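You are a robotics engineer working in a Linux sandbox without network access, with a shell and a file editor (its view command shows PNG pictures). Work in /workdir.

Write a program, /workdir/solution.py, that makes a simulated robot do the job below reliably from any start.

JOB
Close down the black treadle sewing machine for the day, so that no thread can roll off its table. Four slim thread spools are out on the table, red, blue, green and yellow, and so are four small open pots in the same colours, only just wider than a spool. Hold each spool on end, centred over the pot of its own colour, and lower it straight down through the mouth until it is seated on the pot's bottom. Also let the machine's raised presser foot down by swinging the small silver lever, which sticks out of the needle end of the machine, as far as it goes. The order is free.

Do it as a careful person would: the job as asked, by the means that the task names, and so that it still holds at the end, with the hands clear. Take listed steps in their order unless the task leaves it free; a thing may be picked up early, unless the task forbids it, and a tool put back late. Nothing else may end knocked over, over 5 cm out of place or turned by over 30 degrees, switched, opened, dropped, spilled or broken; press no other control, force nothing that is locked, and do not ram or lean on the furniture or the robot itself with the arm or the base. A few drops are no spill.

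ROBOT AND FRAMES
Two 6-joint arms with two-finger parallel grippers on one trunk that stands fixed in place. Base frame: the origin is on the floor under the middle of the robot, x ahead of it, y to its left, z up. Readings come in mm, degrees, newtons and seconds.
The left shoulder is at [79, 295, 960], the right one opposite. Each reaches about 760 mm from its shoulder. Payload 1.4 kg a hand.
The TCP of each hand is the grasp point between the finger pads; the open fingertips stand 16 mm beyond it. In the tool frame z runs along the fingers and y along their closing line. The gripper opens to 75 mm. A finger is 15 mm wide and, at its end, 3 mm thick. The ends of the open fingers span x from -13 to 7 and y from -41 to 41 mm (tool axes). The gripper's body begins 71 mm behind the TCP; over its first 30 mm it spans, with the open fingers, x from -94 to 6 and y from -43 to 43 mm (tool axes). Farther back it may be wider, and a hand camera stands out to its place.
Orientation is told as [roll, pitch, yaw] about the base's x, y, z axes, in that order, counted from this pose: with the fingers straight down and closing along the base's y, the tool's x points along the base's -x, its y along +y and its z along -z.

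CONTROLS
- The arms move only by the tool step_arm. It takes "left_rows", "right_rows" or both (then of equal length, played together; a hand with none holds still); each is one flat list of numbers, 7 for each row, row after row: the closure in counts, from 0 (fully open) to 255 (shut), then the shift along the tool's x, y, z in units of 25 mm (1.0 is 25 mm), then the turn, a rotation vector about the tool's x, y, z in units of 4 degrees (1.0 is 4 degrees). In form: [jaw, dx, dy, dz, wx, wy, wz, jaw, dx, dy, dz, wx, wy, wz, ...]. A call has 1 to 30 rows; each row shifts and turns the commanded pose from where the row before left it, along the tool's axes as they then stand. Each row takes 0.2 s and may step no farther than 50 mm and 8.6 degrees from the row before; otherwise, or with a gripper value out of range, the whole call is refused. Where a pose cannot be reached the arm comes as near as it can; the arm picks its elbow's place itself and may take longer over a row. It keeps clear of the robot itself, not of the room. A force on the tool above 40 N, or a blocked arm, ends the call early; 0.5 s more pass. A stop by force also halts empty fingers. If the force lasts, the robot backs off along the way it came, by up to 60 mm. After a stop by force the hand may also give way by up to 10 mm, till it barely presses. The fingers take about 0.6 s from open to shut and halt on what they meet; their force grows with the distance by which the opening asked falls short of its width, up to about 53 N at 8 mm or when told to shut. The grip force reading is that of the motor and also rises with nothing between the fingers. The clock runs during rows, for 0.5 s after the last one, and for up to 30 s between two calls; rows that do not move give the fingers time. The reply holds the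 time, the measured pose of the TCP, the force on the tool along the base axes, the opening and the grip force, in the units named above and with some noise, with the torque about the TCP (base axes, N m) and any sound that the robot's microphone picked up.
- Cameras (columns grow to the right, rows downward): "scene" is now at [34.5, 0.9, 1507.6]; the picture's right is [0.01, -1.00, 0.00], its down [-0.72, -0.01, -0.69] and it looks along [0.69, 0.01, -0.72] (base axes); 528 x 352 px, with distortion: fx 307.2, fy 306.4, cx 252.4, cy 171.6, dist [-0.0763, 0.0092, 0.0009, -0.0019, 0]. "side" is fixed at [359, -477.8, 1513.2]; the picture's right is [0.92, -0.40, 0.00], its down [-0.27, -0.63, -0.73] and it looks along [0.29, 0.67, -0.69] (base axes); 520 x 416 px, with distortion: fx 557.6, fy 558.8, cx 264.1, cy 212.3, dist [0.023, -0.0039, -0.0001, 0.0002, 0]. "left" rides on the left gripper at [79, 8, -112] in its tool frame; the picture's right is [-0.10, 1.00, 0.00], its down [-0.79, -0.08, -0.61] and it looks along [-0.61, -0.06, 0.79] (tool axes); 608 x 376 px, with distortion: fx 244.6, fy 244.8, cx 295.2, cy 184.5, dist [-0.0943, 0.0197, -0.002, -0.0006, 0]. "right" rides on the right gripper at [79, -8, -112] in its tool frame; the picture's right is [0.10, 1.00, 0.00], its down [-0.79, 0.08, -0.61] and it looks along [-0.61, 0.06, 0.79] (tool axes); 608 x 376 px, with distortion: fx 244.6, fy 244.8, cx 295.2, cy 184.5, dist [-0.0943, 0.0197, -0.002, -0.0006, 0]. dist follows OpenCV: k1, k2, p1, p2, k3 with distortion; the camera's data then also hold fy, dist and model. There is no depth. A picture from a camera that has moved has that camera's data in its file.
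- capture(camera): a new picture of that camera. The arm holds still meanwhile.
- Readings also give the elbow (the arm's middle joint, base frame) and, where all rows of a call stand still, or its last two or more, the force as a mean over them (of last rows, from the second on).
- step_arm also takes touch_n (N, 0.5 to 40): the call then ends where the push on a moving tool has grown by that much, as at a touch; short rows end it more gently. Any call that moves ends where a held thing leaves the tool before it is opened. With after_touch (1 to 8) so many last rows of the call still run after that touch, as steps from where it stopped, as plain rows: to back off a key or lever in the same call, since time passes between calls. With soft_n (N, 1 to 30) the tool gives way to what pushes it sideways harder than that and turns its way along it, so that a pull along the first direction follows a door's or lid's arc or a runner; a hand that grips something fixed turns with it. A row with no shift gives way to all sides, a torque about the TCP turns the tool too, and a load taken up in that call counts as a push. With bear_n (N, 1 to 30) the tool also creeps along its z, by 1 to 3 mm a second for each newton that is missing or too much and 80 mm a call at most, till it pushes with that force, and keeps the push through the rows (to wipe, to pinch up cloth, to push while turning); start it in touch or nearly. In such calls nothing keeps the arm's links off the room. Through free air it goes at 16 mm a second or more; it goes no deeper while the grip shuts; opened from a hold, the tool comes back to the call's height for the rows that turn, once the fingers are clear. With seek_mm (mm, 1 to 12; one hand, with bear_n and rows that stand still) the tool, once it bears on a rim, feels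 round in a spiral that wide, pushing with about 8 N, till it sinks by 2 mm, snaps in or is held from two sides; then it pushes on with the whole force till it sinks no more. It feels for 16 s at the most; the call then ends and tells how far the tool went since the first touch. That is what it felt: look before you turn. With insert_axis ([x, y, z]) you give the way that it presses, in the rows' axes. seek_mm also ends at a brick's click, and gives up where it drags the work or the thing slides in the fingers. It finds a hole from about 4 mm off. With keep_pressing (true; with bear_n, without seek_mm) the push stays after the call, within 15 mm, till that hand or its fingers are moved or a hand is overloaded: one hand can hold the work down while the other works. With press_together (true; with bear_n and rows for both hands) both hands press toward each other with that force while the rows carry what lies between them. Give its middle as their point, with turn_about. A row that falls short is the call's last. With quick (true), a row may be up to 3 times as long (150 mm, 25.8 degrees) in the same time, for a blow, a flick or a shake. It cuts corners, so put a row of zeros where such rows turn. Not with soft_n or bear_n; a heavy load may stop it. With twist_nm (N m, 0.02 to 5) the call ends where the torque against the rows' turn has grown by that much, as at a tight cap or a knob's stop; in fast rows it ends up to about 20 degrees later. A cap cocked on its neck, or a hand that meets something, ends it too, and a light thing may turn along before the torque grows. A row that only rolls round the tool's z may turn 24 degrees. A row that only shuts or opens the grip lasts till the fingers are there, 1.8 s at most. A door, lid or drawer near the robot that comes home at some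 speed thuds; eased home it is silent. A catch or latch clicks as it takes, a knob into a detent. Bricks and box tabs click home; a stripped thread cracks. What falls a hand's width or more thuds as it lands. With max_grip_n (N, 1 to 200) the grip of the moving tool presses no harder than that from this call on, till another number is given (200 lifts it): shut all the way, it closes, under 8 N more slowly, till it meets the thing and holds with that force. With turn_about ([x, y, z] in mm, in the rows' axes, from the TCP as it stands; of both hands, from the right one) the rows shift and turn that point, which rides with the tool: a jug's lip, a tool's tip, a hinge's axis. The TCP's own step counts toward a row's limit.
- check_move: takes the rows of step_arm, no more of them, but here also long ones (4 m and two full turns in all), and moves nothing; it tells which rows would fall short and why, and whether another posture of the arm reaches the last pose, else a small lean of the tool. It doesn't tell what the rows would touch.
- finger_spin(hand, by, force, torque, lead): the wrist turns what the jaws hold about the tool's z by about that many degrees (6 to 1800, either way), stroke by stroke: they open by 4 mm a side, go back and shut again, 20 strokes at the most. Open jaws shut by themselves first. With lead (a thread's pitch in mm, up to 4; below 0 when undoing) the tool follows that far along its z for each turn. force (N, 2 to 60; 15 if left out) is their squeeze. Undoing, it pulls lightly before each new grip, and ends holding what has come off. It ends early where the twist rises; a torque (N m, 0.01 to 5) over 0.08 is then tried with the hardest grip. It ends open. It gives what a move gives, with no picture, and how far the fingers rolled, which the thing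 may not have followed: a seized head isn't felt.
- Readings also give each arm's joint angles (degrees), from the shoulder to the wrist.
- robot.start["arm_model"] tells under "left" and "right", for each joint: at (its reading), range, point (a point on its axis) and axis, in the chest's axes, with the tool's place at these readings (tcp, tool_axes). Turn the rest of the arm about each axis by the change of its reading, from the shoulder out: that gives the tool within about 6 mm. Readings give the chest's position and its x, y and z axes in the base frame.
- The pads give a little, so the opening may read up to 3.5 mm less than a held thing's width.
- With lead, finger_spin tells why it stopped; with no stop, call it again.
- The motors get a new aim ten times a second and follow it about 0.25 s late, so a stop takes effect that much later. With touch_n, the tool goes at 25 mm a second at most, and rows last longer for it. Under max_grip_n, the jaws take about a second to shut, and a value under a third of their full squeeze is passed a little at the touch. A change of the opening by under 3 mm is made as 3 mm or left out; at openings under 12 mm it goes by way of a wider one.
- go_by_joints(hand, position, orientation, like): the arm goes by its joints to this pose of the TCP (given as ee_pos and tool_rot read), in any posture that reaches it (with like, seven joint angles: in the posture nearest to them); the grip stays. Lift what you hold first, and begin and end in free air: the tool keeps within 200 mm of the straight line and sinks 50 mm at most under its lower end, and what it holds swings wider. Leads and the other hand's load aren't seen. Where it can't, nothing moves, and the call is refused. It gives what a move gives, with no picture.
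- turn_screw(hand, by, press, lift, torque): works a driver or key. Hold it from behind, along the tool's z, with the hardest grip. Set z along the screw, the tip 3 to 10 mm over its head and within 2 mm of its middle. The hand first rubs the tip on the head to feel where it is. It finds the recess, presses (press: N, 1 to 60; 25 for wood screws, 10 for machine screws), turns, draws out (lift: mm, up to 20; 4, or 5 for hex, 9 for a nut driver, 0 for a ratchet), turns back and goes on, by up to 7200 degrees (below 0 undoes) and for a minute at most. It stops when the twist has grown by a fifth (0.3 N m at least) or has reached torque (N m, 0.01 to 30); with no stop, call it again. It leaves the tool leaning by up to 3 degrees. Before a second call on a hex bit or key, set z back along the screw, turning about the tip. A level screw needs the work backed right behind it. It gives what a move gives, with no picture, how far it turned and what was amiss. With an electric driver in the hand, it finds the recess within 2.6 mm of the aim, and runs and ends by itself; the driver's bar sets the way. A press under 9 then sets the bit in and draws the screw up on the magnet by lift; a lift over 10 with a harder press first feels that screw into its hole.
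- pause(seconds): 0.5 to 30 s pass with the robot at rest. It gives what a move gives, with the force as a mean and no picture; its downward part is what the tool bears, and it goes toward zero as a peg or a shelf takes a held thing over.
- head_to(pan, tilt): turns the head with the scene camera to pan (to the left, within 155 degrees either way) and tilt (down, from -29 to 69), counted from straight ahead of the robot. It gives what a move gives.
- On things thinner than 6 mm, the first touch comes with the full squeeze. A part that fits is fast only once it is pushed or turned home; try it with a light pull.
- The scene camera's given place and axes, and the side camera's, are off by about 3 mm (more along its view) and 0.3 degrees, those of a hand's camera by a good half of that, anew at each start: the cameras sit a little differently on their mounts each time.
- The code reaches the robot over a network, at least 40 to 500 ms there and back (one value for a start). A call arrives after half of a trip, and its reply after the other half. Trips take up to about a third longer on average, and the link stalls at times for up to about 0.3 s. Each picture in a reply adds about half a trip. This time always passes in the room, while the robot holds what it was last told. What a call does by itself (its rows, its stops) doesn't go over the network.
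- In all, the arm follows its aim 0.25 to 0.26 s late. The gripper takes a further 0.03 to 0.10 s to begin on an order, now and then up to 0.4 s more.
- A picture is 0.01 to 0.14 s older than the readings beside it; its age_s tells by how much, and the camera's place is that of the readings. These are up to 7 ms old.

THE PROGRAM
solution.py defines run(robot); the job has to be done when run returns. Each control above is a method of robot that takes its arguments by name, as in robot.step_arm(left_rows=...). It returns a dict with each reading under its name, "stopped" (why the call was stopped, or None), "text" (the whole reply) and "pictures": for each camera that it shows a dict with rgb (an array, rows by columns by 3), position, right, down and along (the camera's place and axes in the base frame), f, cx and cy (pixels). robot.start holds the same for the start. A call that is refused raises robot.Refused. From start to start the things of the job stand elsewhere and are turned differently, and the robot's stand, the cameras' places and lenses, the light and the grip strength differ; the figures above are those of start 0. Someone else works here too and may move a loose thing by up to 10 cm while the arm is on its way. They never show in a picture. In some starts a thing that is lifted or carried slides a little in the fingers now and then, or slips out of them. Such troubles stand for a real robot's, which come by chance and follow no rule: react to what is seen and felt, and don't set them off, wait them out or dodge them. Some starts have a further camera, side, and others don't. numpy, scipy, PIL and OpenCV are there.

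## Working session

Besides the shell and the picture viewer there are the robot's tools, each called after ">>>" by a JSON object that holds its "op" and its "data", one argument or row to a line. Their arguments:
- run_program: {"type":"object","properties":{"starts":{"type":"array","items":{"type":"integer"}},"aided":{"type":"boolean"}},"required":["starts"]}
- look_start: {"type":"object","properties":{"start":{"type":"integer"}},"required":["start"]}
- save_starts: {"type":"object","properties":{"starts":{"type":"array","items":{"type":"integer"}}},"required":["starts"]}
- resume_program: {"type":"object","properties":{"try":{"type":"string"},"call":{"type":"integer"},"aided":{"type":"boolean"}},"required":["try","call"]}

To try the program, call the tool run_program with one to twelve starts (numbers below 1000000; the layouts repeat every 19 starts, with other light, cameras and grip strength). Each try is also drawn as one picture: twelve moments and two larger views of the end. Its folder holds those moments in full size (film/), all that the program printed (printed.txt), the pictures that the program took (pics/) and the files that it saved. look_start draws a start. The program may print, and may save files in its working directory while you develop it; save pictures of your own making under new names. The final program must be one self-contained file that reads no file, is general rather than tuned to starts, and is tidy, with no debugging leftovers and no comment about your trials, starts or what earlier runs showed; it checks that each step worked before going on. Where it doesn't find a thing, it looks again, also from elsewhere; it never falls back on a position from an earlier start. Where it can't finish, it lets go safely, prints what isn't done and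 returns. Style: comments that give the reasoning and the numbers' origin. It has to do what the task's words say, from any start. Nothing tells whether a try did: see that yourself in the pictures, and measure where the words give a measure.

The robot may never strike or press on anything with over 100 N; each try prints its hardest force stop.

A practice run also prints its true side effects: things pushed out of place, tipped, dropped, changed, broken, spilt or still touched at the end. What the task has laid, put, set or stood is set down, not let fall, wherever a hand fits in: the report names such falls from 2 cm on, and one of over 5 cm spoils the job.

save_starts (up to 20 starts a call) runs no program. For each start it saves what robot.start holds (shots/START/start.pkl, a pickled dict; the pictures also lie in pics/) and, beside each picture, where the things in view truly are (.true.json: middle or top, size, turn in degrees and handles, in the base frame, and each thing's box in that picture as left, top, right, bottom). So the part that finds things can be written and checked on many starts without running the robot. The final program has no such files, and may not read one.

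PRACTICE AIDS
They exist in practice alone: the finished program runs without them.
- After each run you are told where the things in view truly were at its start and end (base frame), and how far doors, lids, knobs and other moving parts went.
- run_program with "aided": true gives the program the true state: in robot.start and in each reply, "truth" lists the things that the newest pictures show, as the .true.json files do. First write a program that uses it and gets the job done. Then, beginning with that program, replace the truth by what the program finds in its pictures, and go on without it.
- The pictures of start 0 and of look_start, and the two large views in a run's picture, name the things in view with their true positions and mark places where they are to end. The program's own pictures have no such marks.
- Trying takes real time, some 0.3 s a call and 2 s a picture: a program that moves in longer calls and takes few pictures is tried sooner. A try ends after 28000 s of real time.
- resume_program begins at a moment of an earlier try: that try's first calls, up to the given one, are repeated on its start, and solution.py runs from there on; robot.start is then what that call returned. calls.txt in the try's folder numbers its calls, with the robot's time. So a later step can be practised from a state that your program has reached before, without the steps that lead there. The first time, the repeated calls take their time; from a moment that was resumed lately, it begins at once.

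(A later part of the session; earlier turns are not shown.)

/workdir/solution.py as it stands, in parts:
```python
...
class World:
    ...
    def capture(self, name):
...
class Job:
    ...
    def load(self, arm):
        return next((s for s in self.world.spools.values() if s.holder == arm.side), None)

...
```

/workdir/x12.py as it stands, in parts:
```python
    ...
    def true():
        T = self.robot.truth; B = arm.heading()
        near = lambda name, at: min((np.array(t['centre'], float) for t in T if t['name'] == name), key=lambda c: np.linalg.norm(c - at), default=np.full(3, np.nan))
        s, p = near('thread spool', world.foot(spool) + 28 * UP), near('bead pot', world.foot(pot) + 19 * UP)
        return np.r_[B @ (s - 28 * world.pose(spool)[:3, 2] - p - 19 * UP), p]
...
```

View /workdir/v/m1.png

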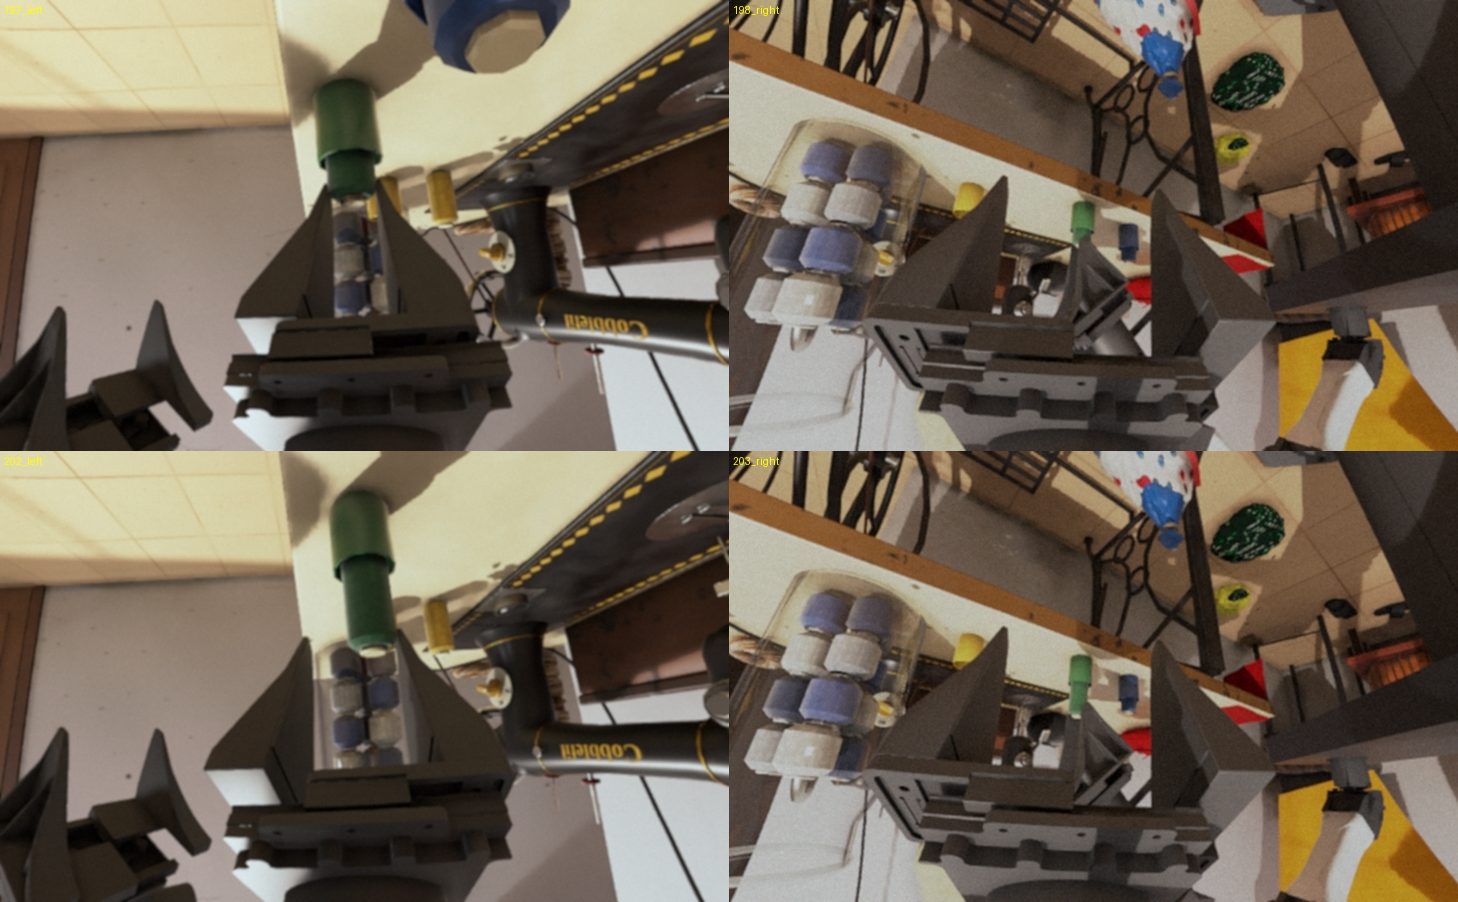

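View /workdir/v/m2.png

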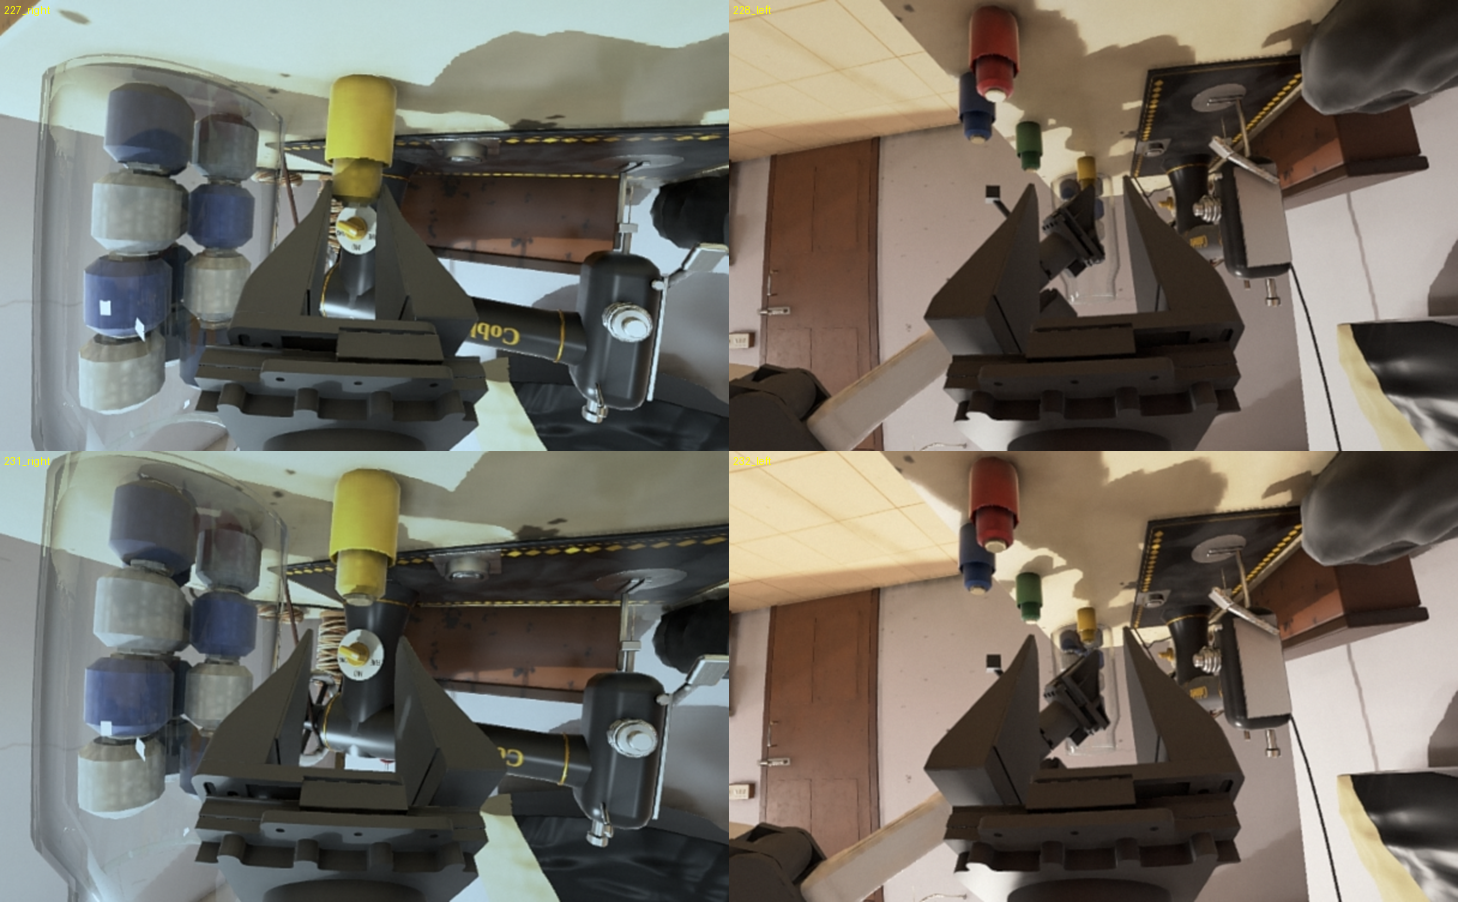

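```bash
cd /workdir && awk '$1>=150 && $1<=200 || /^==|TROUBLE|est/' r_275905.txt | awk '/^150 /,/^200 /' | cut -c1-260; sed -n 118,316p solution.py
```

```text
150 LOOK left gs76/89 ys59/79 gp95/115 yp39/46 M28/28 dcam [ 0.1 -0.1 -0.7  0.2 -0.   0.2] | rel [ 3.4 -1.   5.6] tilt [-6.4  0.1] inhand [-0.   1.1  2.6] 0.2s
151 LOOK right bs8/8 gs30/32 bp14/14 gp70/70 yp27/29 M42/42 dcam [-0.  -0.   0.1  0.  -0.  -0. ] | rel [ 2.8 -1.   6. ] tilt [-6.2  0.1] inhand [-0.   1.1  2.3] 0.2s
152 step L 1  t0 [562.93, -15.93, 867.3] F [0.0, -0.5, 0.0] w 23.0 0.0 
153 LOOK left gs66/83 ys67/78 gp97/119 yp39/48 M28/28 dcam [ 0.1  0.4  0.4 -0.1  0.   0.1] | rel [ 2.2 -0.8  4.7] tilt [-6.  -0.1] inhand [-0.   1.1  2.4] 0.2s
154 LOOK right bs8/8 gs27/30 bp15/15 gp68/68 yp28/30 M42/42 dcam [ 0. -0.  0.  0. -0. -0.] | rel [ 2.2 -0.8  4.8] tilt [-6.2 -0.1] inhand [0.  1.1 2.3] 0.2s
155 step L 1  t0 [561.95, -17.3, 865.85] F [0.0, -0.5, 0.0] w 23.0 0.0 
156 LOOK left gs68/83 ys64/78 gp97/118 yp43/49 M28/28 dcam [ 0.9 -0.4 -0.6  0.1  0.1  0.1] | rel [ 1.6 -0.4  2.9] tilt [-6.1 -0.8] inhand [-0.   1.   2.3] 0.2s
157 LOOK right bs8/8 gs26/28 bp15/15 gp68/68 yp26/30 M44/44 dcam [ 0. -0. -0.  0. -0. -0.] | rel [ 1.6 -0.4  2.9] tilt [-6.3 -0.8] inhand [0.1 1.  2.1] 0.2s
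158 step L 1  t0 [561.95, -17.3, 865.85] F [0.0, -0.5, 0.0] w 23.0 0.0 
159 step L 1  t0 [561.95, -17.3, 865.85] F [0.0, -0.5, 0.0] w 23.0 0.0 
160 step L 1  t0 [555.31, -12.24, 851.72] F [0.0, -0.5, 0.0] w 23.0 0.0 
161 LOOK left bs?6/7 gs48/55 ys60/76 gp81/95 yp33/35 M33/33 dcam [ 0.   0.3  0.2 -0.1 -0.1 -0.1] | rel [  0.4  -0.1 -10.8] tilt [-4.6 -0.8] inhand [0.1 0.9 2.1] 0.2s
162 LOOK right bs8/8 gs15/17 bp16/16 gp39/39 yp28/30 M57/57 dcam [ 0. -0. -0.  0. -0. -0.] | rel [  0.6  -0.1 -10.8] tilt [-4.6 -0.8] inhand [0.1 0.9 2.1] 0.2s
163 step L 15  t0 [558.72, -14.87, 842.8] F [0.0, -0.5, 0.0] w 23.0 0.0 
164 LOOK left bs?5/9 gs36/47 ys59/75 gp77/95 yp24/28 M34/34 dcam [ 0.1 -0.1 -0.4  0.1  0.2 -0. ] | rel [  0.5  -0.1 -20. ] tilt [ 0.7 -0.1] inhand [0.1 0.8 2. ] 0.2s
165 LOOK right bs8/8 gs?7/8 bp15/15 gp32/32 yp27/29 M55/55 dcam [-0.   0.  -0.1  0.  -0.  -0. ] | rel [  0.3  -0.1 -19.8] tilt [ 0.8 -0.1] inhand [0.1 0.8 2. ] 0.2s
166 step L 13  t0 [561.3, -15.53, 828.36] F [0.0, -0.5, 0.0] w 23.0 0.0 
167 LOOK left bs?5/19 gs22/25 ys63/77 gp78/95 yp23/28 M35/35 MOVED ['gs'] dcam [ 0.2  0.6 -0.3  0.  -0.1 -0. ] | rel [  1.7  -0.  -35.5] tilt [-0.4 -0.3] inhand [1.3 0.5 3.3] 0.3s
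168 LOOK right bs?7/8 bp15/15 gp31/31 yp28/30 M41/41 dcam [ 0.  0. -0. -0.  0. -0.] | rel [  1.5  -0.  -35.4] tilt [-0.4 -0.3] inhand [1.3 0.5 3.3] 0.2s
   est rs[411.7 129.2 763.5] bs[502.1  65.6 763.6] gs[560.7 -14.5 762.6] ys[705.2 -21.9 760. ] rp[411.5 129.6 760. ] bp[502.   66.2 760. ] gp[559.4 -13.7 760. ] yp[691.1 -74.8 760. ] M [708.  212.7 760. ] jar [ 772.2 -162.2  760. ]
169 step L 3  t0 [561.3, -15.53, 828.36] F [0.0, -0.5, 0.0] w 44.11764705882353 0.0 
170 step L 11  t0 [560.98, -15.66, 852.2] F [0.0, -0.5, 0.0] w 44.11764705882353 0.0 
== confirm_seated green spool ['left', 'right']
171 LOOK left gs26/32 ys57/75 gp84/95 yp!4/44 M32/32 MOVED ['gp'] dcam [-0.1 -0.5 -0.3  0.1 -0.  -0. ] 0.3s
172 LOOK right bs8/8 gs9/10 bp16/16 gp28/28 yp29/30 M49/49 dcam [ 0.  -0.  -0.1  0.  -0.  -0. ] 0.2s
== clear_hands
173 step L 3  t0 [560.98, -15.66, 852.2] F [0.0, -0.5, 0.0] w 44.11764705882353 0.0 
174 step L 10  t0 [561.81, -15.07, 874.57] F [0.0, -0.5, 0.0] w 44.11764705882353 0.0 
175 step R 3  t0 [518.63, -248.9, 874.94] F [0.2, 0.4, 0.0] w 75.0 0.0 
176 go_b L 0  t0 [561.81, -15.07, 874.57] F [0.0, -0.5, 0.0] w 44.11764705882353 0.0 
177 step L 30  t0 [364.76, 458.35, 1043.39] F [0.0, -0.5, 0.0] w 44.11764705882353 0.0 
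178 step L 15  t0 [250.34, 481.68, 1054.26] F [0.0, -0.5, 0.0] w 44.11764705882353 0.0 
179 go_b R 0  t0 [519.47, -249.67, 875.6] F [0.2, 0.4, 0.0] w 75.0 0.0 
180 step R 30  t0 [323.33, -331.71, 1013.14] F [0.2, 0.4, 0.0] w 75.0 0.0 
181 step R 10  t0 [301.03, -333.46, 1006.98] F [0.2, 0.4, 0.0] w 75.0 0.0 
== survey
182 head R 0 {'pan': 0, 'tilt': 50} t0 [301.03, -333.46, 1006.98] F [0.2, 0.4, 0.0] w 75.0 0.0 
183 LOOK scene gp29/29 M78/80 0.1s
184 LOOK scene ys19/21 gp29/29 yp27/27 M74/75 0.1s
185 head R 0 {'pan': -18, 'tilt': 46} t0 [301.03, -333.46, 1006.98] F [0.2, 0.4, 0.0] w 75.0 0.0 
186 LOOK scene ys17/19 gp28/30 yp27/27 M73/74 0.1s
187 LOOK scene ys17/19 gp28/30 yp27/27 M73/73 0.1s
188 head R 0 {'pan': 18, 'tilt': 54} t0 [301.03, -333.46, 1006.98] F [0.2, 0.4, 0.0] w 75.0 0.0 
189 LOOK scene ys19/19 gp26/29 yp26/28 M73/73 0.1s
190 LOOK scene ys19/20 gp27/29 yp26/28 M73/73 0.1s
191 head R 0 {'pan': 0, 'tilt': 62} t0 [301.03, -333.46, 1006.98] F [0.2, 0.4, 0.0] w 75.0 0.0 
192 LOOK scene ys18/19 gp26/30 yp26/28 M74/74 0.1s
193 LOOK scene ys19/19 gp27/30 yp27/28 M74/74 0.1s
194 head R 0 {'pan': 0, 'tilt': 50} t0 [301.03, -333.46, 1006.98] F [0.2, 0.4, 0.0] w 75.0 0.0 
== search left
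195 go_b L 0  t0 [250.34, 481.68, 1054.26] F [0.0, -0.5, 0.0] w 44.11764705882353 0.0 
196 step L 30  t0 [525.57, 150.08, 882.57] F [0.0, -0.5, 0.0] w 44.11764705882353 0.0 
197 step L 5  t0 [522.89, 143.78, 876.4] F [0.0, -0.5, 0.0] w 44.11764705882353 0.0 
198 LOOK left rs23/24 bs13/13 ys49/57 rp78/91 bp59/76 gp73/85 yp39/44 M56/57 MOVED ['rp'] dcam [-2.3 -0.1  1.4 -0.8  0.1 -0.3] 0.4s
== confirm_seated green spool ['left']
199 LOOK left rs22/23 bs13/13 gs11/11 ys47/57 rp76/90 bp58/75 gp29/40 yp42/45 M56/57 dcam [-0.1 -0.1  0.3 -0.   0.   0. ] 0.3s
200 LOOK left rs22/23 bs13/13 gs9/9 ys50/57 rp78/90 bp60/75 gp26/36 yp44/45 M56/57 dcam [-0.  -0.1  0.2 -0.   0.   0. ] 0.2s


FINGERS_DOWN = np.diag([-1.0, 1.0, -1.0])
LENS = {"left": np.array([79.0, 8, -112]), "right": np.array([79.0, -8, -112])}  # tool frame

# Edges that a hand's camera sees against the room, in the tool frame, with y counted from the pad.
FINGER_OUTLINE = np.array([[-34.5, 0, -22.7], [-19.6, 0, -2.7], [-0.7, 0, 16.2], [7.2, 1.2, 15.8],
                           [7.2, 5.7, -9.5], [7.2, 22.6, -50.1], [7.2, 23, -64.7]])
RACK_EDGE = np.array([[7.2, -34, -64.2], [7.2, -17, -64.2], [7.2, 0, -64.2]])


def hand_axes(yaw, pitch):
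    """Tool axes with the closing line level and the fingers raised by pitch towards yaw."""
    return turn([0, 0, yaw]) @ turn([0, -pitch, 0]) @ FINGERS_DOWN


def hand_points(side, opening):
    """Points over the hand's surface in the tool frame, by part, for this opening."""
    def box(xs, ys, zs):
        return np.array(list(itertools.product(xs, ys, zs)), float)

    def finger(sign):  # a wedge, 3 mm thick at its end and 25 mm thick at its root
        return np.vstack([
            box(np.linspace(7, -10 - 60 * t, 2 + int(3 * t)),
                sign * (opening / 2 + np.array([0, 3 + 22 * t])), [16 - 76 * t])
            for t in np.linspace(0, 1, 8)])

    return {
        "finger": finger(1), "other finger": finger(-1),
        "body": box(np.linspace(-94, 6, 5), np.linspace(-43, 43, 5), (-66, -101)),
        "wrist": box((-90, -44, -10), (-36, 0, 36), (-135, -170, -210, -250)),
        "camera": LENS[side] + box((-10, 8, 26), (-18, 0, 18), (-26, -8, 10)),
    }


# ---------------------------------------------------------------------------- the arms
class Arm:
    """Kinematics of one arm, and moves by joint angles as they are read."""

    # Link sizes from robot.start["arm_model"].
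    SHOULDER, UPPER, FORE, FORE_RISE, WRIST, HAND, HAND_OFFSET = 20, 264, 245, 60, 74, 166.4, 44
    STIFFNESS = np.array([80, 80, 80, 10, 10, 10.0])  # N m a radian, from torque against lag
    BENT = 28  # with its elbow straighter than this, the arm does not hold still
    JOINTS = [0, 1, 3, 4, 5, 6]  # the readings hold a seventh joint that is not there

    def __init__(self, robot, side):
        self.robot, self.side = robot, side
        self.sign = 1 if side == "left" else -1
        self.base = np.round(robot.start["chest position"]) + [60, 300 * self.sign, 0]
        self.limits = np.array(robot.start["arm_model"][side]["range"])[self.JOINTS]
        # Friction: a joint comes to rest this far short of its command (moving down, moving
        # up). Measured in small steps, and kept up to date from every free move.
        self.lead = np.array([[-0.26, -1.03, -0.42, -0.38, -0.38, -0.3],
                              [0.26, 0.7, 0.3, 0.42, 0.38, 0.3]])
        self.jaw, self.partner, self.sounds = 0, None, ""
        self.read(robot.start)
        self.command = self.q.copy()
        picture = Picture(robot.start["pictures"][side])
        axes = (inverse(self.fk(self.q)) @ picture.pose)[:3, :3]
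        self.mount = frame(picture.lens(self, axes), axes)

    def fk(self, q):
        q = np.radians(q)
        out = np.array([np.cos(q[0]), -self.sign * np.sin(q[0]), 0])
        left = np.array([-out[1], out[0], 0])

        def dipped(angle):
            return np.cos(angle) * out - np.sin(angle) * UP

        dip = q[1] + q[2] - np.pi / 2
        along, across = dipped(dip + q[3]), dipped(dip + q[3] - np.pi / 2)
        wrist = (self.base + self.SHOULDER * out + self.UPPER * dipped(q[1] - np.pi / 2)
                 + self.FORE * dipped(dip) + self.FORE_RISE * dipped(dip - np.pi / 2)
                 + self.WRIST * along)
        z = np.sin(q[4]) * along - self.sign * np.cos(q[4]) * left
        level = np.sin(q[4]) * left + self.sign * np.cos(q[4]) * along
        y = np.cos(q[5]) * level - self.sign * np.sin(q[5]) * across
        x = -np.cos(q[5]) * across - self.sign * np.sin(q[5]) * level
        return frame(wrist + self.HAND * z + self.HAND_OFFSET * x, np.array([x, y, z]).T)

    def ik(self, pose):
        """Joint angles with the elbow up; beyond its reach the arm is laid straight."""
        x, y, z = pose[:3, :3].T
        wrist = pose[:3, 3] - self.HAND * z - self.HAND_OFFSET * x - self.base
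        azimuth = np.arctan2(wrist[1], wrist[0])
        out = np.array([np.cos(azimuth), np.sin(azimuth), 0])
        left = np.array([-out[1], out[0], 0])
        along = unit(z - (z @ left) * left)
        across = (along @ out) * UP - along[2] * out
        level = left * (z @ along) - along * (z @ left)
        reach = wrist - self.WRIST * along - self.SHOULDER * out
        span, fore = np.linalg.norm(reach), np.hypot(self.FORE, self.FORE_RISE)
        bend = np.arccos(np.clip((span ** 2 - self.UPPER ** 2 - fore ** 2)
                                 / (2 * self.UPPER * fore), -1, 1))
        shoulder = (np.arctan2(reach @ out, reach[2])
                    - np.arctan2(fore * np.sin(bend), self.UPPER + fore * np.cos(bend)))
        elbow = bend + np.arctan2(self.FORE_RISE, self.FORE)
        return np.degrees([
            -self.sign * azimuth, shoulder, elbow,
            np.arctan2(-along[2], along @ out) - shoulder - elbow + np.pi / 2,
            np.pi / 2 + self.sign * np.arcsin(z @ left),
            self.sign * np.arctan2(-y @ across, y @ level)])

    def heading(self):
        """Directions as rows: outward in the plane of the shoulder and elbow, to the left, up."""
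        return turn([0, 0, -self.sign * self.q[0]]).T

    def slack(self, q):
        """Degrees left to the nearest joint stop, or to too straight an elbow."""
        return min(*(q - self.limits[:, 0]), *(self.limits[:, 1] - q), (q[2] - self.BENT) / 2)

    def straining(self, q, force):
        """The command under which the TCP, if held at q, pushes with this force."""
        metres = np.degrees(jacobian(lambda v: self.fk(v)[:3, 3] / 1000, q, range(6))[1])
        return q + np.degrees(force @ metres / self.STIFFNESS)

    def read(self, reply):
        roll, pitch, yaw = reply[self.side + "_tool_rot"]
        axes = turn([0, 0, yaw]) @ turn([0, pitch, 0]) @ turn([roll, 0, 0]) @ FINGERS_DOWN
        # Angles and pose are each rounded to a tenth; together they give the joints more finely.
        pose = frame(reply[self.side + "_ee_pos"], axes)
        q = np.array(reply[self.side + "_joint angles"])[self.JOINTS]
        miss, J = jacobian(lambda v: untwist(inverse(pose) @ self.fk(v)) * np.repeat([0.4, 0.8], 3),
                           q, range(6))
        self.q = q - np.linalg.solve(J.T @ J + np.eye(6), J.T @ miss)
        self.opening = reply[self.side + "_grip_width"]

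    def hear(self, reply):
        self.read(reply)
        self.partner.read(reply)
        self.sounds += str(reply.get("heard", ""))
        return reply

    def send(self, aims, **options):
        """Play these joint commands, one a row. Returns why the call was stopped, or None."""
        commands = []
        for start, end in zip([self.command, *aims], aims):  # a row may step 50 mm, 8.6 degrees
            step = untwist(inverse(self.fk(start)) @ self.fk(end))
            parts = 1 + int(max(np.linalg.norm(step[:3]) / 42, np.linalg.norm(step[3:]) / 7))
            commands += list(np.linspace(start, end, parts + 1)[1:])
        for first in range(0, len(commands), 30):
            rows, last = [], self.fk(self.command)
            for q in commands[first:first + 30]:
                pose = self.fk(q)
                step = untwist(inverse(last) @ pose) / [25, 25, 25, 4, 4, 4]
                rows += [self.jaw] + step.tolist()
                last = pose
            reply = self.hear(self.robot.step_arm(**{self.side + "_rows": rows}, **options))
            if reply["stopped"]:
                self.command = self.q.copy()
                return reply["stopped"]
            self.command = q
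        return None

    def follow(self, path, free=True, **options):
        """Go through these joint angles. Each command runs ahead by its joint's friction; that
        lead is put on gently, lest the joint jump, and taken off at the end, lest it creep."""
        path = np.array([self.q] * 2 + list(path) + [path[-1]])
        ways = np.sign(np.diff(path, axis=0, prepend=[self.q]).round(6))
        for k in range(len(ways) - 2, -1, -1):  # before a joint moves, and after it has stopped
            ways[k] = np.where(ways[k], ways[k], ways[k + 1])
        for k in range(1, len(ways)):
            ways[k] = np.where(ways[k], ways[k], ways[k - 1])
        rest, band = self.lead.mean(axis=0), (self.lead[1] - self.lead[0]) / 2
        commands, share, start = [], np.zeros(6), self.q
        for q, way in zip(path, ways):
            share += np.clip(way - share, -0.5, 0.5)
            commands.append(q + rest + share * band)
        stopped = self.send(commands + [path[-1] + rest], **options)
        if free and not stopped:
            for j in np.flatnonzero(way * (path[-1] - start) > 0.1):
                side = int(way[j] > 0)
                self.lead[side, j] += 0.25 * np.clip(path[-1, j] - self.q[j], -0.4, 0.4)
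        return stopped

    def nudged(self, point, way):
        """Joint angles that shift a point of the tool (outward, to the left, up). Each joint that
        moves at all comes to rest a little off, so shoulder and elbow alone work in their plane,
        and the wrist's roll, with its short lever, alone across it."""
        J = jacobian(lambda q: self.heading() @ apply(self.fk(q), point), self.q, (1, 2, 5))[1]
        return self.q + np.linalg.pinv(J) @ way

    def go(self, pose):
        """Go to a pose as it is read. This also makes the command known exactly."""
        r = pose[:3, :3] @ FINGERS_DOWN
        angles = [np.arctan2(r[2, 1], r[2, 2]), -np.arcsin(r[2, 0]), np.arctan2(r[1, 0], r[0, 0])]
        self.hear(self.robot.go_by_joints(
            hand=self.side, position=pose[:3, 3].tolist(), orientation=np.degrees(angles).tolist(),
            like=np.insert(self.ik(pose), 2, 0).tolist()))
        self.command = self.ik(pose)

    def grip(self, opening, force=None):
        """Set the opening in mm; with a force, shut on what is there (about a second)."""
        self.jaw = int(round(255 * (1 - min(opening, 75) / 75)))
        options = {"max_grip_n": force} if force else {}
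        return self.send([self.command] * (7 if force else 3), **options)


# ---------------------------------------------------------------------------- pictures
```

```bash
cd /workdir && python3 - <<'E'
from PIL import Image, ImageDraw
d='runs/038_start275905/pics/'
ims=[]
for n,box in [('191_left',(220,0,400,240)),('194_left',(220,0,400,240)),('197_left',(220,0,400,240)),('202_left',(220,0,400,240)),('195_right',(250,140,340,260)),('198_right',(250,140,340,260)),('203_right',(250,140,340,260)),('230_left',(170,20,440,380))]:
    im=Image.open(d+n+'.png').convert('RGB').crop(box).resize((396,528),Image.LANCZOS)
    ImageDraw.Draw(im).text((4,4),n,fill=(255,0,0)); ims.append(im)
M=Image.new('RGB',(396*4,528*2))
for k,im in enumerate(ims): M.paste(im,((k%4)*396,(k//4)*528))
M.save('v/m3.png')
E
```

```text
(no output)
```

View /workdir/v/m3.png

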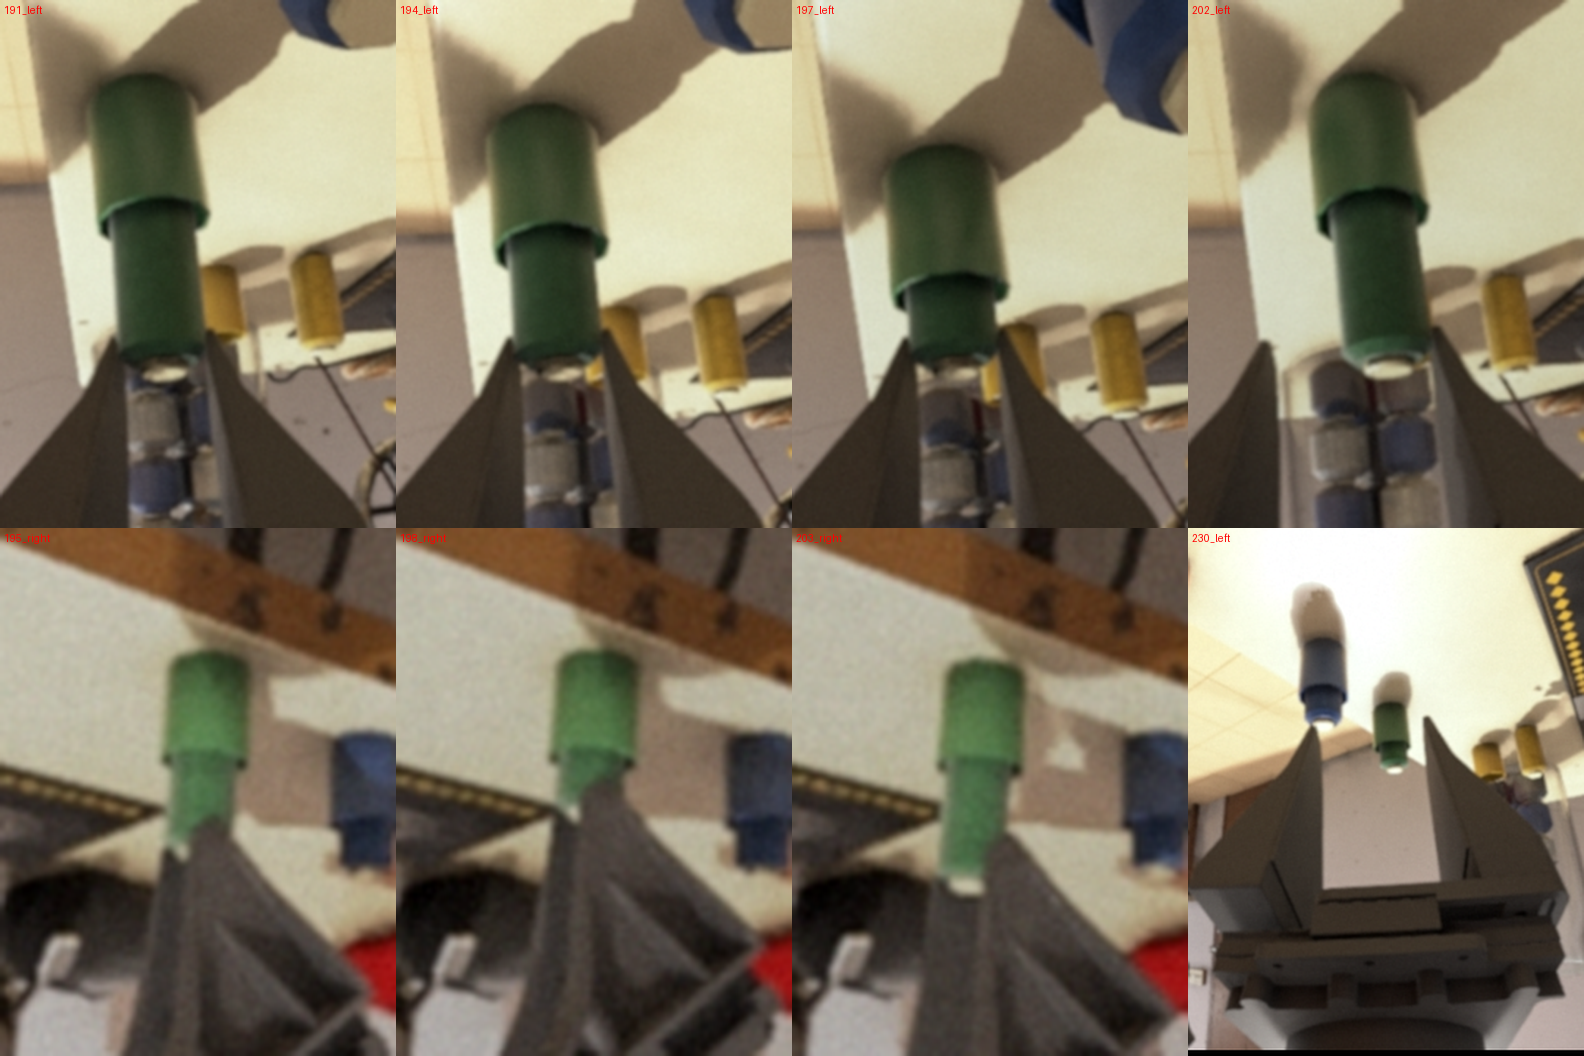

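```bash
cd /workdir && cmp solution.py final_v5.py && echo same; grep -l "not seated" runs/*/printed.txt; cat runs/0{23,26,28,31,32,38}_*/printed.txt | sed 's/[0-9.]\+/N/g' | sort | uniq -c | sort -rn; grep -n "^OPEN\|^GRIP\|^CARRY\|^LEANS\|OPEN, " solution.py | head; sed -n 978,1004p solution.py
```

```text
same
runs/025_start0/printed.txt
runs/025_start10/printed.txt
runs/025_start13/printed.txt
runs/025_start2/printed.txt
runs/025_start7/printed.txt
runs/025_start9/printed.txt
runs/038_start275905/printed.txt
runs/038_start858642/printed.txt
      7 no hand has the reach and the room for the yellow spool and pot
      2 the right hand has no reach or room at the yellow pot
      1 the yellow spool is not seated in its pot
      1 the yellow pot has been moved
      1 the green spool is not seated in its pot
      1 the green spool does not go into its pot
      1 Not done: the yellow spool is not seen in its potN
30:GRIP_POINT = np.array([0, 0, 46.0])  # where the pads have a spool
982:OPEN = 44.0        # jaws round a spool: 10 mm to spare on each side
983:GRIP_DEPTH = 18.0  # a seated spool stands 22 mm out of its pot; the fingers take 18 of them
985:LEANS = (7, 10, 13)  # of a spool entering its pot; with more, the camera would meet the table
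1290:GRIP_N = 22  # holds a spool from swinging and does it no harm
1291:CARRY = POT_H + 24  # a spool's foot at this height clears the spools that stand in their pots
1706:            arm.grip(max(OPEN, arm.opening))
            world.place(thing, pose, 7 * World.STANDING)


# ---------------------------------------------------------------------------- planning
OPEN = 44.0        # jaws round a spool: 10 mm to spare on each side
GRIP_DEPTH = 18.0  # a seated spool stands 22 mm out of its pot; the fingers take 18 of them
LEVER_OPEN = 29.0  # jaws round the lever's paddle; wider ones would meet the tension knob
LEANS = (7, 10, 13)  # of a spool entering its pot; with more, the camera would meet the table
DRAG = 38          # how much nearer a far pot may be drawn; by 50 mm it would be out of place
# Ways out of a place, and backwards into it, as steps (so far back, at least so high).
DETOURS = ([], [(0, 900)], [(50, 900)], [(0, 900), (100, 940)], [(60, 0), (160, 960)],
           [(0, 900), (150, 960), (200, 1080)])
PITCHES = (30, 35, 40, 45, 50, 55, 60, 66)  # raised fingers reach farther, but lower the camera
BARRED = 200  # the cost of a collision, above any sum of mere drawbacks


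def holding(foot, yaw, pitch):
    """Pose of the TCP that has an upright spool, standing on this point, by its top."""
    axes = hand_axes(yaw, pitch)
    ahead = unit(axes[:, 2] * [1, 1, 0])
    # The pads touch the spool along a line, which is longest near their lowest corner.
    # At the highest pitch only a shallow grip keeps the camera off the table.
    depth = np.interp(pitch, (60, 66), (GRIP_DEPTH, 12))
    corner = foot + (SPOOL_H - depth) * UP + ahead * np.interp(pitch, (30, 60, 66), (1, 4, 2))
    return frame(corner - axes @ [7, 0, 16], axes)
```

```bash
cd /workdir && cat > x14.py <<'E'
import numpy as np
def run(robot):
    def show(tag, r):
        t = {x['name']: x for x in r.get('truth') or []}
        g = [(k, v.get('middle') or v.get('top')) for k, v in t.items() if 'green' in k]
        print(tag, 't', r.get('time'), r.get('left_ee_pos'), r.get('left_grip_width'), r.get('left_finger_force'), g)
    def look(tag): show(tag, robot.capture(camera='left'))
    show('start', robot.start); look('held')
    show('open', robot.step_arm(left_rows=[105, 0, 0, 0, 0, 0, 0] * 3))
    for k in range(3): look('opened')
    for s in (2, 5, 10):
        show('pause', robot.pause(seconds=s)); look('paused')
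E
cp x14.py solution.py
```

```text
(no output)
```

>>> {"op": "resume_program", "data": {
  "try": "038_start275905",
  "call": 168,
  "aided": true
}}

```text
start 275905: the program ran to its end; ended at 309 s after 11 calls; force stops 0; side effects: spare spool is still touched; picture: runs/040_start275905/film.png
truly, at the start (base frame, mm): thread spool middle [472.0, 190.0, 788.0], turned 123.0 degrees; bead pot middle [416.0, 130.0, 779.0], turned 161.0 degrees; thread spool middle [577.0, 95.0, 788.0], turned 170.0 degrees; bead pot middle [512.0, 65.0, 779.0], turned 14.0 degrees; thread spool middle [628.0, 41.0, 788.0], turned 120.0 degrees; bead pot middle [571.0, -17.0, 779.0], turned 90.0 degrees; thread spool middle [719.0, -23.0, 788.0], turned 177.0 degrees; bead pot middle [699.0, -75.0, 779.0], turned -64.0 degrees; treadle machine foot lever middle [686.0, 194.0, 847.0], turned to 50.0 degrees (shut 0.0, open 50.0); red sash middle [254.0, 347.0, 727.0], its own corners [[176.0, 344.0, 605.0], [292.0, 226.0, 761.0], [386.0, 294.0, 762.0], [258.0, 421.0, 627.0]], 54% lying open; tied bundle middle [436.0, 461.0, 798.0], turned -45.0 degrees; treadle machine needle bar middle [718.0, 173.0, 881.0], slid to 0.0 (shut 0.0, open 28.0)
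truly, at the end (base frame, mm): thread spool middle [416.0, 131.0, 792.0], turned 114.0 degrees; bead pot middle [415.0, 131.0, 779.0], turned 158.0 degrees; thread spool middle [506.0, 68.0, 792.0], turned 162.0 degrees; bead pot middle [506.0, 68.0, 779.0], turned 20.0 degrees; thread spool middle [570.0, -5.0, 792.0], turned 112.0 degrees; bead pot middle [570.0, -5.0, 779.0], turned 97.0 degrees; thread spool middle [719.0, -23.0, 788.0], turned 177.0 degrees; bead pot middle [699.0, -75.0, 779.0], turned -64.0 degrees; treadle machine foot lever middle [686.0, 194.0, 847.0], turned to 50.0 degrees (shut 0.0, open 50.0); bobbin middle [767.0, 39.0, 771.0], turned -45.0 degrees; treadle machine needle bar middle [718.0, 173.0, 881.0], slid to 0.0 (shut 0.0, open 28.0); thread cop middle [759.0, -179.0, 876.0], turned -45.0 degrees; thread cop middle [757.0, -175.0, 831.0], turned -45.0 degrees; thread cop middle [755.0, -171.0, 786.0], turned -45.0 degrees; thread cop middle [761.0, -182.0, 921.0], turned -45.0 degrees; thread cop middle [787.0, -135.0, 831.0], turned -45.0 degrees
truly, parts that move: treadle machine foot lever turns from 0 (shut) to 50 (open) degrees: 50 at the start, 50 to 50 on the way, 50 at the end; treadle machine needle bar slides from 0 (shut) to 28 (open) mm: 0 at the start, 0 to 0 on the way, 0 at the end; treadle machine presser foot slides from 0 (shut) to 12 (open) mm: 11.5 at the start, 11.5 to 11.5 on the way, 11.5 at the end; treadle machine stitch dial turns from 0 (shut) to 140 (open) degrees: 0 at the start, 0 to 0 on the way, 0 at the end
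start t 285.4 [561.7, -15.4, 828.8] 22.9 17.4 []
held t None None None None []
open t 287.4 [561.3, -15.3, 828.0] 44.0 0.1 []
opened t None None None None []
opened t None None None None []
opened t None None None None []
pause t 291.1 [561.3, -15.3, 828.0] 44.0 0.1 []
paused t None None None None []
pause t 297.1 [561.3, -15.3, 828.0] 44.0 0.0 []
paused t None None None None []
pause t 308.2 [561.3, -15.3, 828.0] 44.0 0.1 []
paused t None None None None []
```

```bash
cd /workdir && cp final_v5.py solution.py && ls runs | tail -2
```

```text
038_start858642
040_start275905
```

```bash
cd /workdir && cmp solution.py final_v5.py && echo same; ls runs/040_start275905/pics; python3 - <<'E'
from PIL import Image, ImageDraw
import glob
fs=[f for f in sorted(glob.glob('runs/040_start275905/pics/*left.png'))][-7:]
M=Image.new('RGB',(270*len(fs),360))
for k,f in enumerate(fs):
    im=Image.open(f).convert('RGB').crop((220,0,400,240)).resize((270,360),Image.LANCZOS)
    ImageDraw.Draw(im).text((4,4),f.split('/')[-1],fill=(255,0,0)); M.paste(im,(270*k,0))
M.save('v/m4.png')
E
python3 - <<'E'
import pickle,json,glob
f=glob.glob('/workdir/shots/275905/pics/*scene*.true.json')[0]
j=json.load(open(f)); print(str(j)[:900])
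E
```

```text
same
200_right.json
200_right.png
201_left.json
201_left.png
203_left.json
203_left.png
204_left.json
204_left.png
205_left.json
205_left.png
208_left.json
208_left.png
210_left.json
210_left.png
213_left.json
213_left.png
{'time_s': 0.0, 'things': [{'name': 'thread spool', 'centre': [472.0, 190.0, 788.0], 'size': [25.0, 24.0, 56.0], 'yaw': 123.0, 'tilt': 0, 'foot_top_z': [760.0, 816.0], 'box': [253, 196, 261, 211]}, {'name': 'bead pot', 'centre': [416.0, 130.0, 779.0], 'size': [34.0, 34.0, 38.0], 'yaw': 161.0, 'tilt': 0, 'foot_top_z': [760.0, 798.0], 'box': [264, 218, 276, 234]}, {'name': 'thread spool', 'centre': [577.0, 95.0, 788.0], 'size': [25.0, 24.0, 56.0], 'yaw': 170.0, 'tilt': 0, 'foot_top_z': [760.0, 816.0], 'box': [292, 180, 302, 194]}, {'name': 'bead pot', 'centre': [512.0, 65.0, 779.0], 'size': [34.0, 34.0, 38.0], 'yaw': 14.0, 'tilt': 0, 'foot_top_z': [760.0, 798.0], 'box': [293, 200, 307, 215]}, {'name': 'thread spool', 'centre': [628.0, 41.0, 788.0], 'size': [25.0, 24.0, 56.0], 'yaw': 120.0, 'tilt': 0, 'foot_top_z': [760.0, 816.0], 'box': [312, 174, 322, 188]}, {'name': 'bead pot', 'centre':
```

View /workdir/v/m4.png

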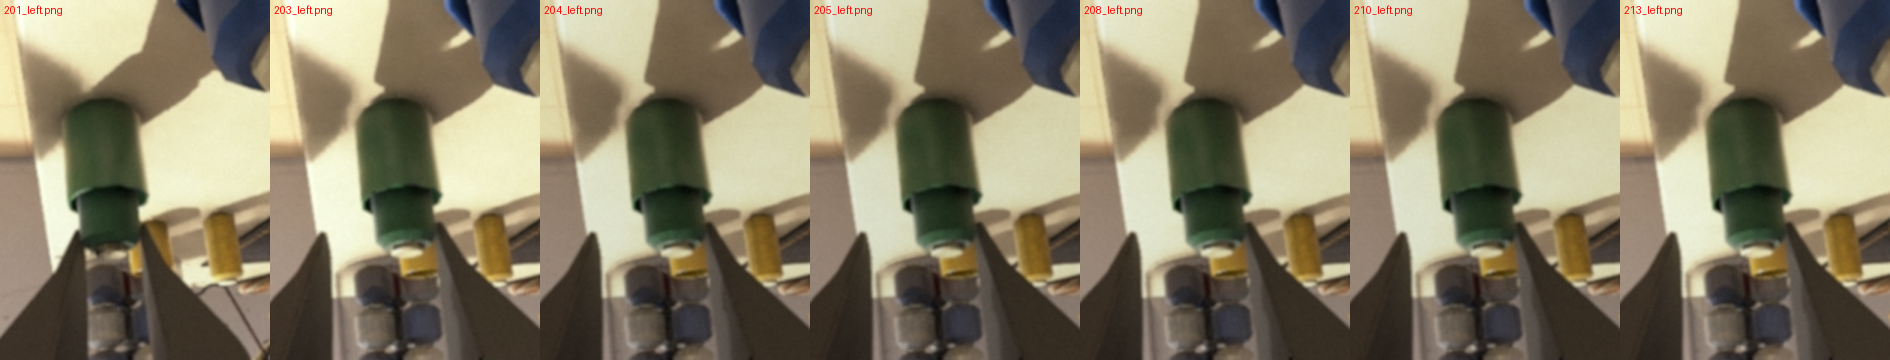

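```bash
cd /workdir && cat > x14.py <<'E'
import numpy as np
from scipy.spatial.transform import Rotation as R
def run(robot):
    st = {'r': robot.start, 'jaw': 255}
    def look(tag):
        c = robot.capture(camera='left'); r = st['r']
        g = [(x['name'][-3:], x['centre'], x.get('tilt')) for x in c.get('truth') or [] if 'centre' in x and np.hypot(x['centre'][0] - 570, x['centre'][1] + 10) < 45]
        print(tag, 't', r.get('time'), r.get('left_ee_pos'), r.get('left_grip_width'), g)
    def grip(jaw, n=3, **k):
        st['jaw'] = jaw; st['r'] = robot.step_arm(left_rows=[jaw, 0, 0, 0, 0, 0, 0] * n, **k); look('grip %d' % jaw)
    def move(v, n=4):
        A = R.from_euler('xyz', st['r']['left_tool_rot'], degrees=True).as_matrix() @ np.diag([-1, 1, -1])
        d = A.T @ np.array(v, float) / 25 / n
        st['r'] = robot.step_arm(left_rows=[st['jaw'], *d.tolist(), 0, 0, 0] * n + [st['jaw'], 0, 0, 0, 0, 0, 0]); look('move %s' % (v,))
    def pause(s): st['r'] = robot.pause(seconds=s); look('pause')
    look('held')
    grip(105)
    move([0, 0, 20]); pause(4)
    move([0, 0, -20]); 
    move([0, 0, 20]); move([0, 0, -20])
    grip(255, 7, max_grip_n=22); grip(105)
    move([0, 0, 20]); move([0, 0, 8]); move([0, 0, 8])
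E
cp x14.py solution.py
```

```text
(no output)
```

>>> {"op": "resume_program", "data": {
  "try": "038_start275905",
  "call": 168,
  "aided": true
}}

```text
start 275905: the program ran to its end; ended at 313 s after 23 calls; force stops 0; side effects: none; picture: runs/041_start275905/film.png
truly, at the start (base frame, mm): thread spool middle [472.0, 190.0, 788.0], turned 123.0 degrees; bead pot middle [416.0, 130.0, 779.0], turned 161.0 degrees; thread spool middle [577.0, 95.0, 788.0], turned 170.0 degrees; bead pot middle [512.0, 65.0, 779.0], turned 14.0 degrees; thread spool middle [628.0, 41.0, 788.0], turned 120.0 degrees; bead pot middle [571.0, -17.0, 779.0], turned 90.0 degrees; thread spool middle [719.0, -23.0, 788.0], turned 177.0 degrees; bead pot middle [699.0, -75.0, 779.0], turned -64.0 degrees; treadle machine foot lever middle [686.0, 194.0, 847.0], turned to 50.0 degrees (shut 0.0, open 50.0); red sash middle [254.0, 347.0, 727.0], its own corners [[176.0, 344.0, 605.0], [292.0, 226.0, 761.0], [386.0, 294.0, 762.0], [258.0, 421.0, 627.0]], 54% lying open; tied bundle middle [436.0, 461.0, 798.0], turned -45.0 degrees; treadle machine needle bar middle [718.0, 173.0, 881.0], slid to 0.0 (shut 0.0, open 28.0)
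truly, at the end (base frame, mm): thread spool middle [416.0, 131.0, 792.0], turned 114.0 degrees; bead pot middle [415.0, 131.0, 779.0], turned 158.0 degrees; thread spool middle [506.0, 68.0, 792.0], turned 162.0 degrees; bead pot middle [506.0, 68.0, 779.0], turned 20.0 degrees; thread spool middle [562.0, -12.0, 792.0], turned 110.0 degrees; bead pot middle [563.0, -12.0, 779.0], turned 95.0 degrees; thread spool middle [719.0, -23.0, 788.0], turned 177.0 degrees; bead pot middle [699.0, -75.0, 779.0], turned -64.0 degrees; treadle machine foot lever middle [686.0, 194.0, 847.0], turned to 50.0 degrees (shut 0.0, open 50.0); bobbin middle [767.0, 39.0, 771.0], turned -45.0 degrees; treadle machine needle bar middle [718.0, 173.0, 881.0], slid to 0.0 (shut 0.0, open 28.0); thread cop middle [759.0, -179.0, 876.0], turned -45.0 degrees; thread cop middle [757.0, -175.0, 831.0], turned -45.0 degrees; thread cop middle [761.0, -182.0, 921.0], turned -45.0 degrees; thread cop middle [782.0, -135.0, 876.0], turned -45.0 degrees; thread cop middle [787.0, -135.0, 831.0], turned -45.0 degrees
truly, parts that move: treadle machine foot lever turns from 0 (shut) to 50 (open) degrees: 50 at the start, 50 to 50 on the way, 50 at the end; treadle machine needle bar slides from 0 (shut) to 28 (open) mm: 0 at the start, 0 to 0 on the way, 0 at the end; treadle machine presser foot slides from 0 (shut) to 12 (open) mm: 11.5 at the start, 11.5 to 11.5 on the way, 11.5 at the end
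held t 285.4 [561.4, -15.3, 828.8] 22.9 [('ool', [565.0, -13.0, 792.0], 1), ('pot', [564.0, -13.0, 779.0], 0)]
grip 105 t 287.4 [561.1, -15.2, 828.0] 44.0 [('ool', [570.0, -5.0, 792.0], 0), ('pot', [570.0, -6.0, 779.0], 0)]
move [0, 0, 20] t 289.4 [557.0, -12.6, 830.5] 44.0 [('ool', [567.0, -4.0, 792.0], 0), ('pot', [567.0, -4.0, 779.0], 0)]
pause t 294.5 [557.2, -12.8, 831.2] 44.0 [('ool', [567.0, -4.0, 792.0], 0), ('pot', [567.0, -4.0, 779.0], 0)]
move [0, 0, -20] t 296.5 [561.5, -15.7, 831.8] 44.0 [('ool', [567.0, -4.0, 792.0], 0), ('pot', [567.0, -4.0, 779.0], 0)]
move [0, 0, 20] t 298.6 [557.1, -12.4, 832.2] 44.0 [('ool', [568.0, -4.0, 792.0], 0), ('pot', [567.0, -4.0, 779.0], 0)]
move [0, 0, -20] t 300.6 [562.4, -15.6, 833.2] 44.0 [('ool', [568.0, -4.0, 792.0], 0), ('pot', [567.0, -4.0, 779.0], 0)]
grip 255 t 304.5 [561.5, -15.9, 831.2] 22.9 [('ool', [562.0, -12.0, 792.0], 1), ('pot', [563.0, -12.0, 779.0], 0)]
grip 105 t 306.3 [561.3, -15.4, 830.9] 44.0 [('ool', [562.0, -12.0, 792.0], 0), ('pot', [563.0, -12.0, 779.0], 0)]
move [0, 0, 20] t 308.4 [558.1, -13.3, 833.2] 44.0 [('ool', [562.0, -12.0, 792.0], 0), ('pot', [563.0, -12.0, 779.0], 0)]
move [0, 0, 8] t 310.4 [558.1, -14.3, 841.1] 44.0 [('ool', [562.0, -12.0, 792.0], 0), ('pot', [563.0, -12.0, 779.0], 0)]
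move [0, 0, 8] t 312.5 [558.1, -14.2, 848.3] 44.0 [('ool', [562.0, -12.0, 792.0], 0), ('pot', [563.0, -12.0, 779.0], 0)]
```

```bash
cd /workdir && cp final_v5.py solution.py && ls runs | tail -2
```

```text
040_start275905
041_start275905
```

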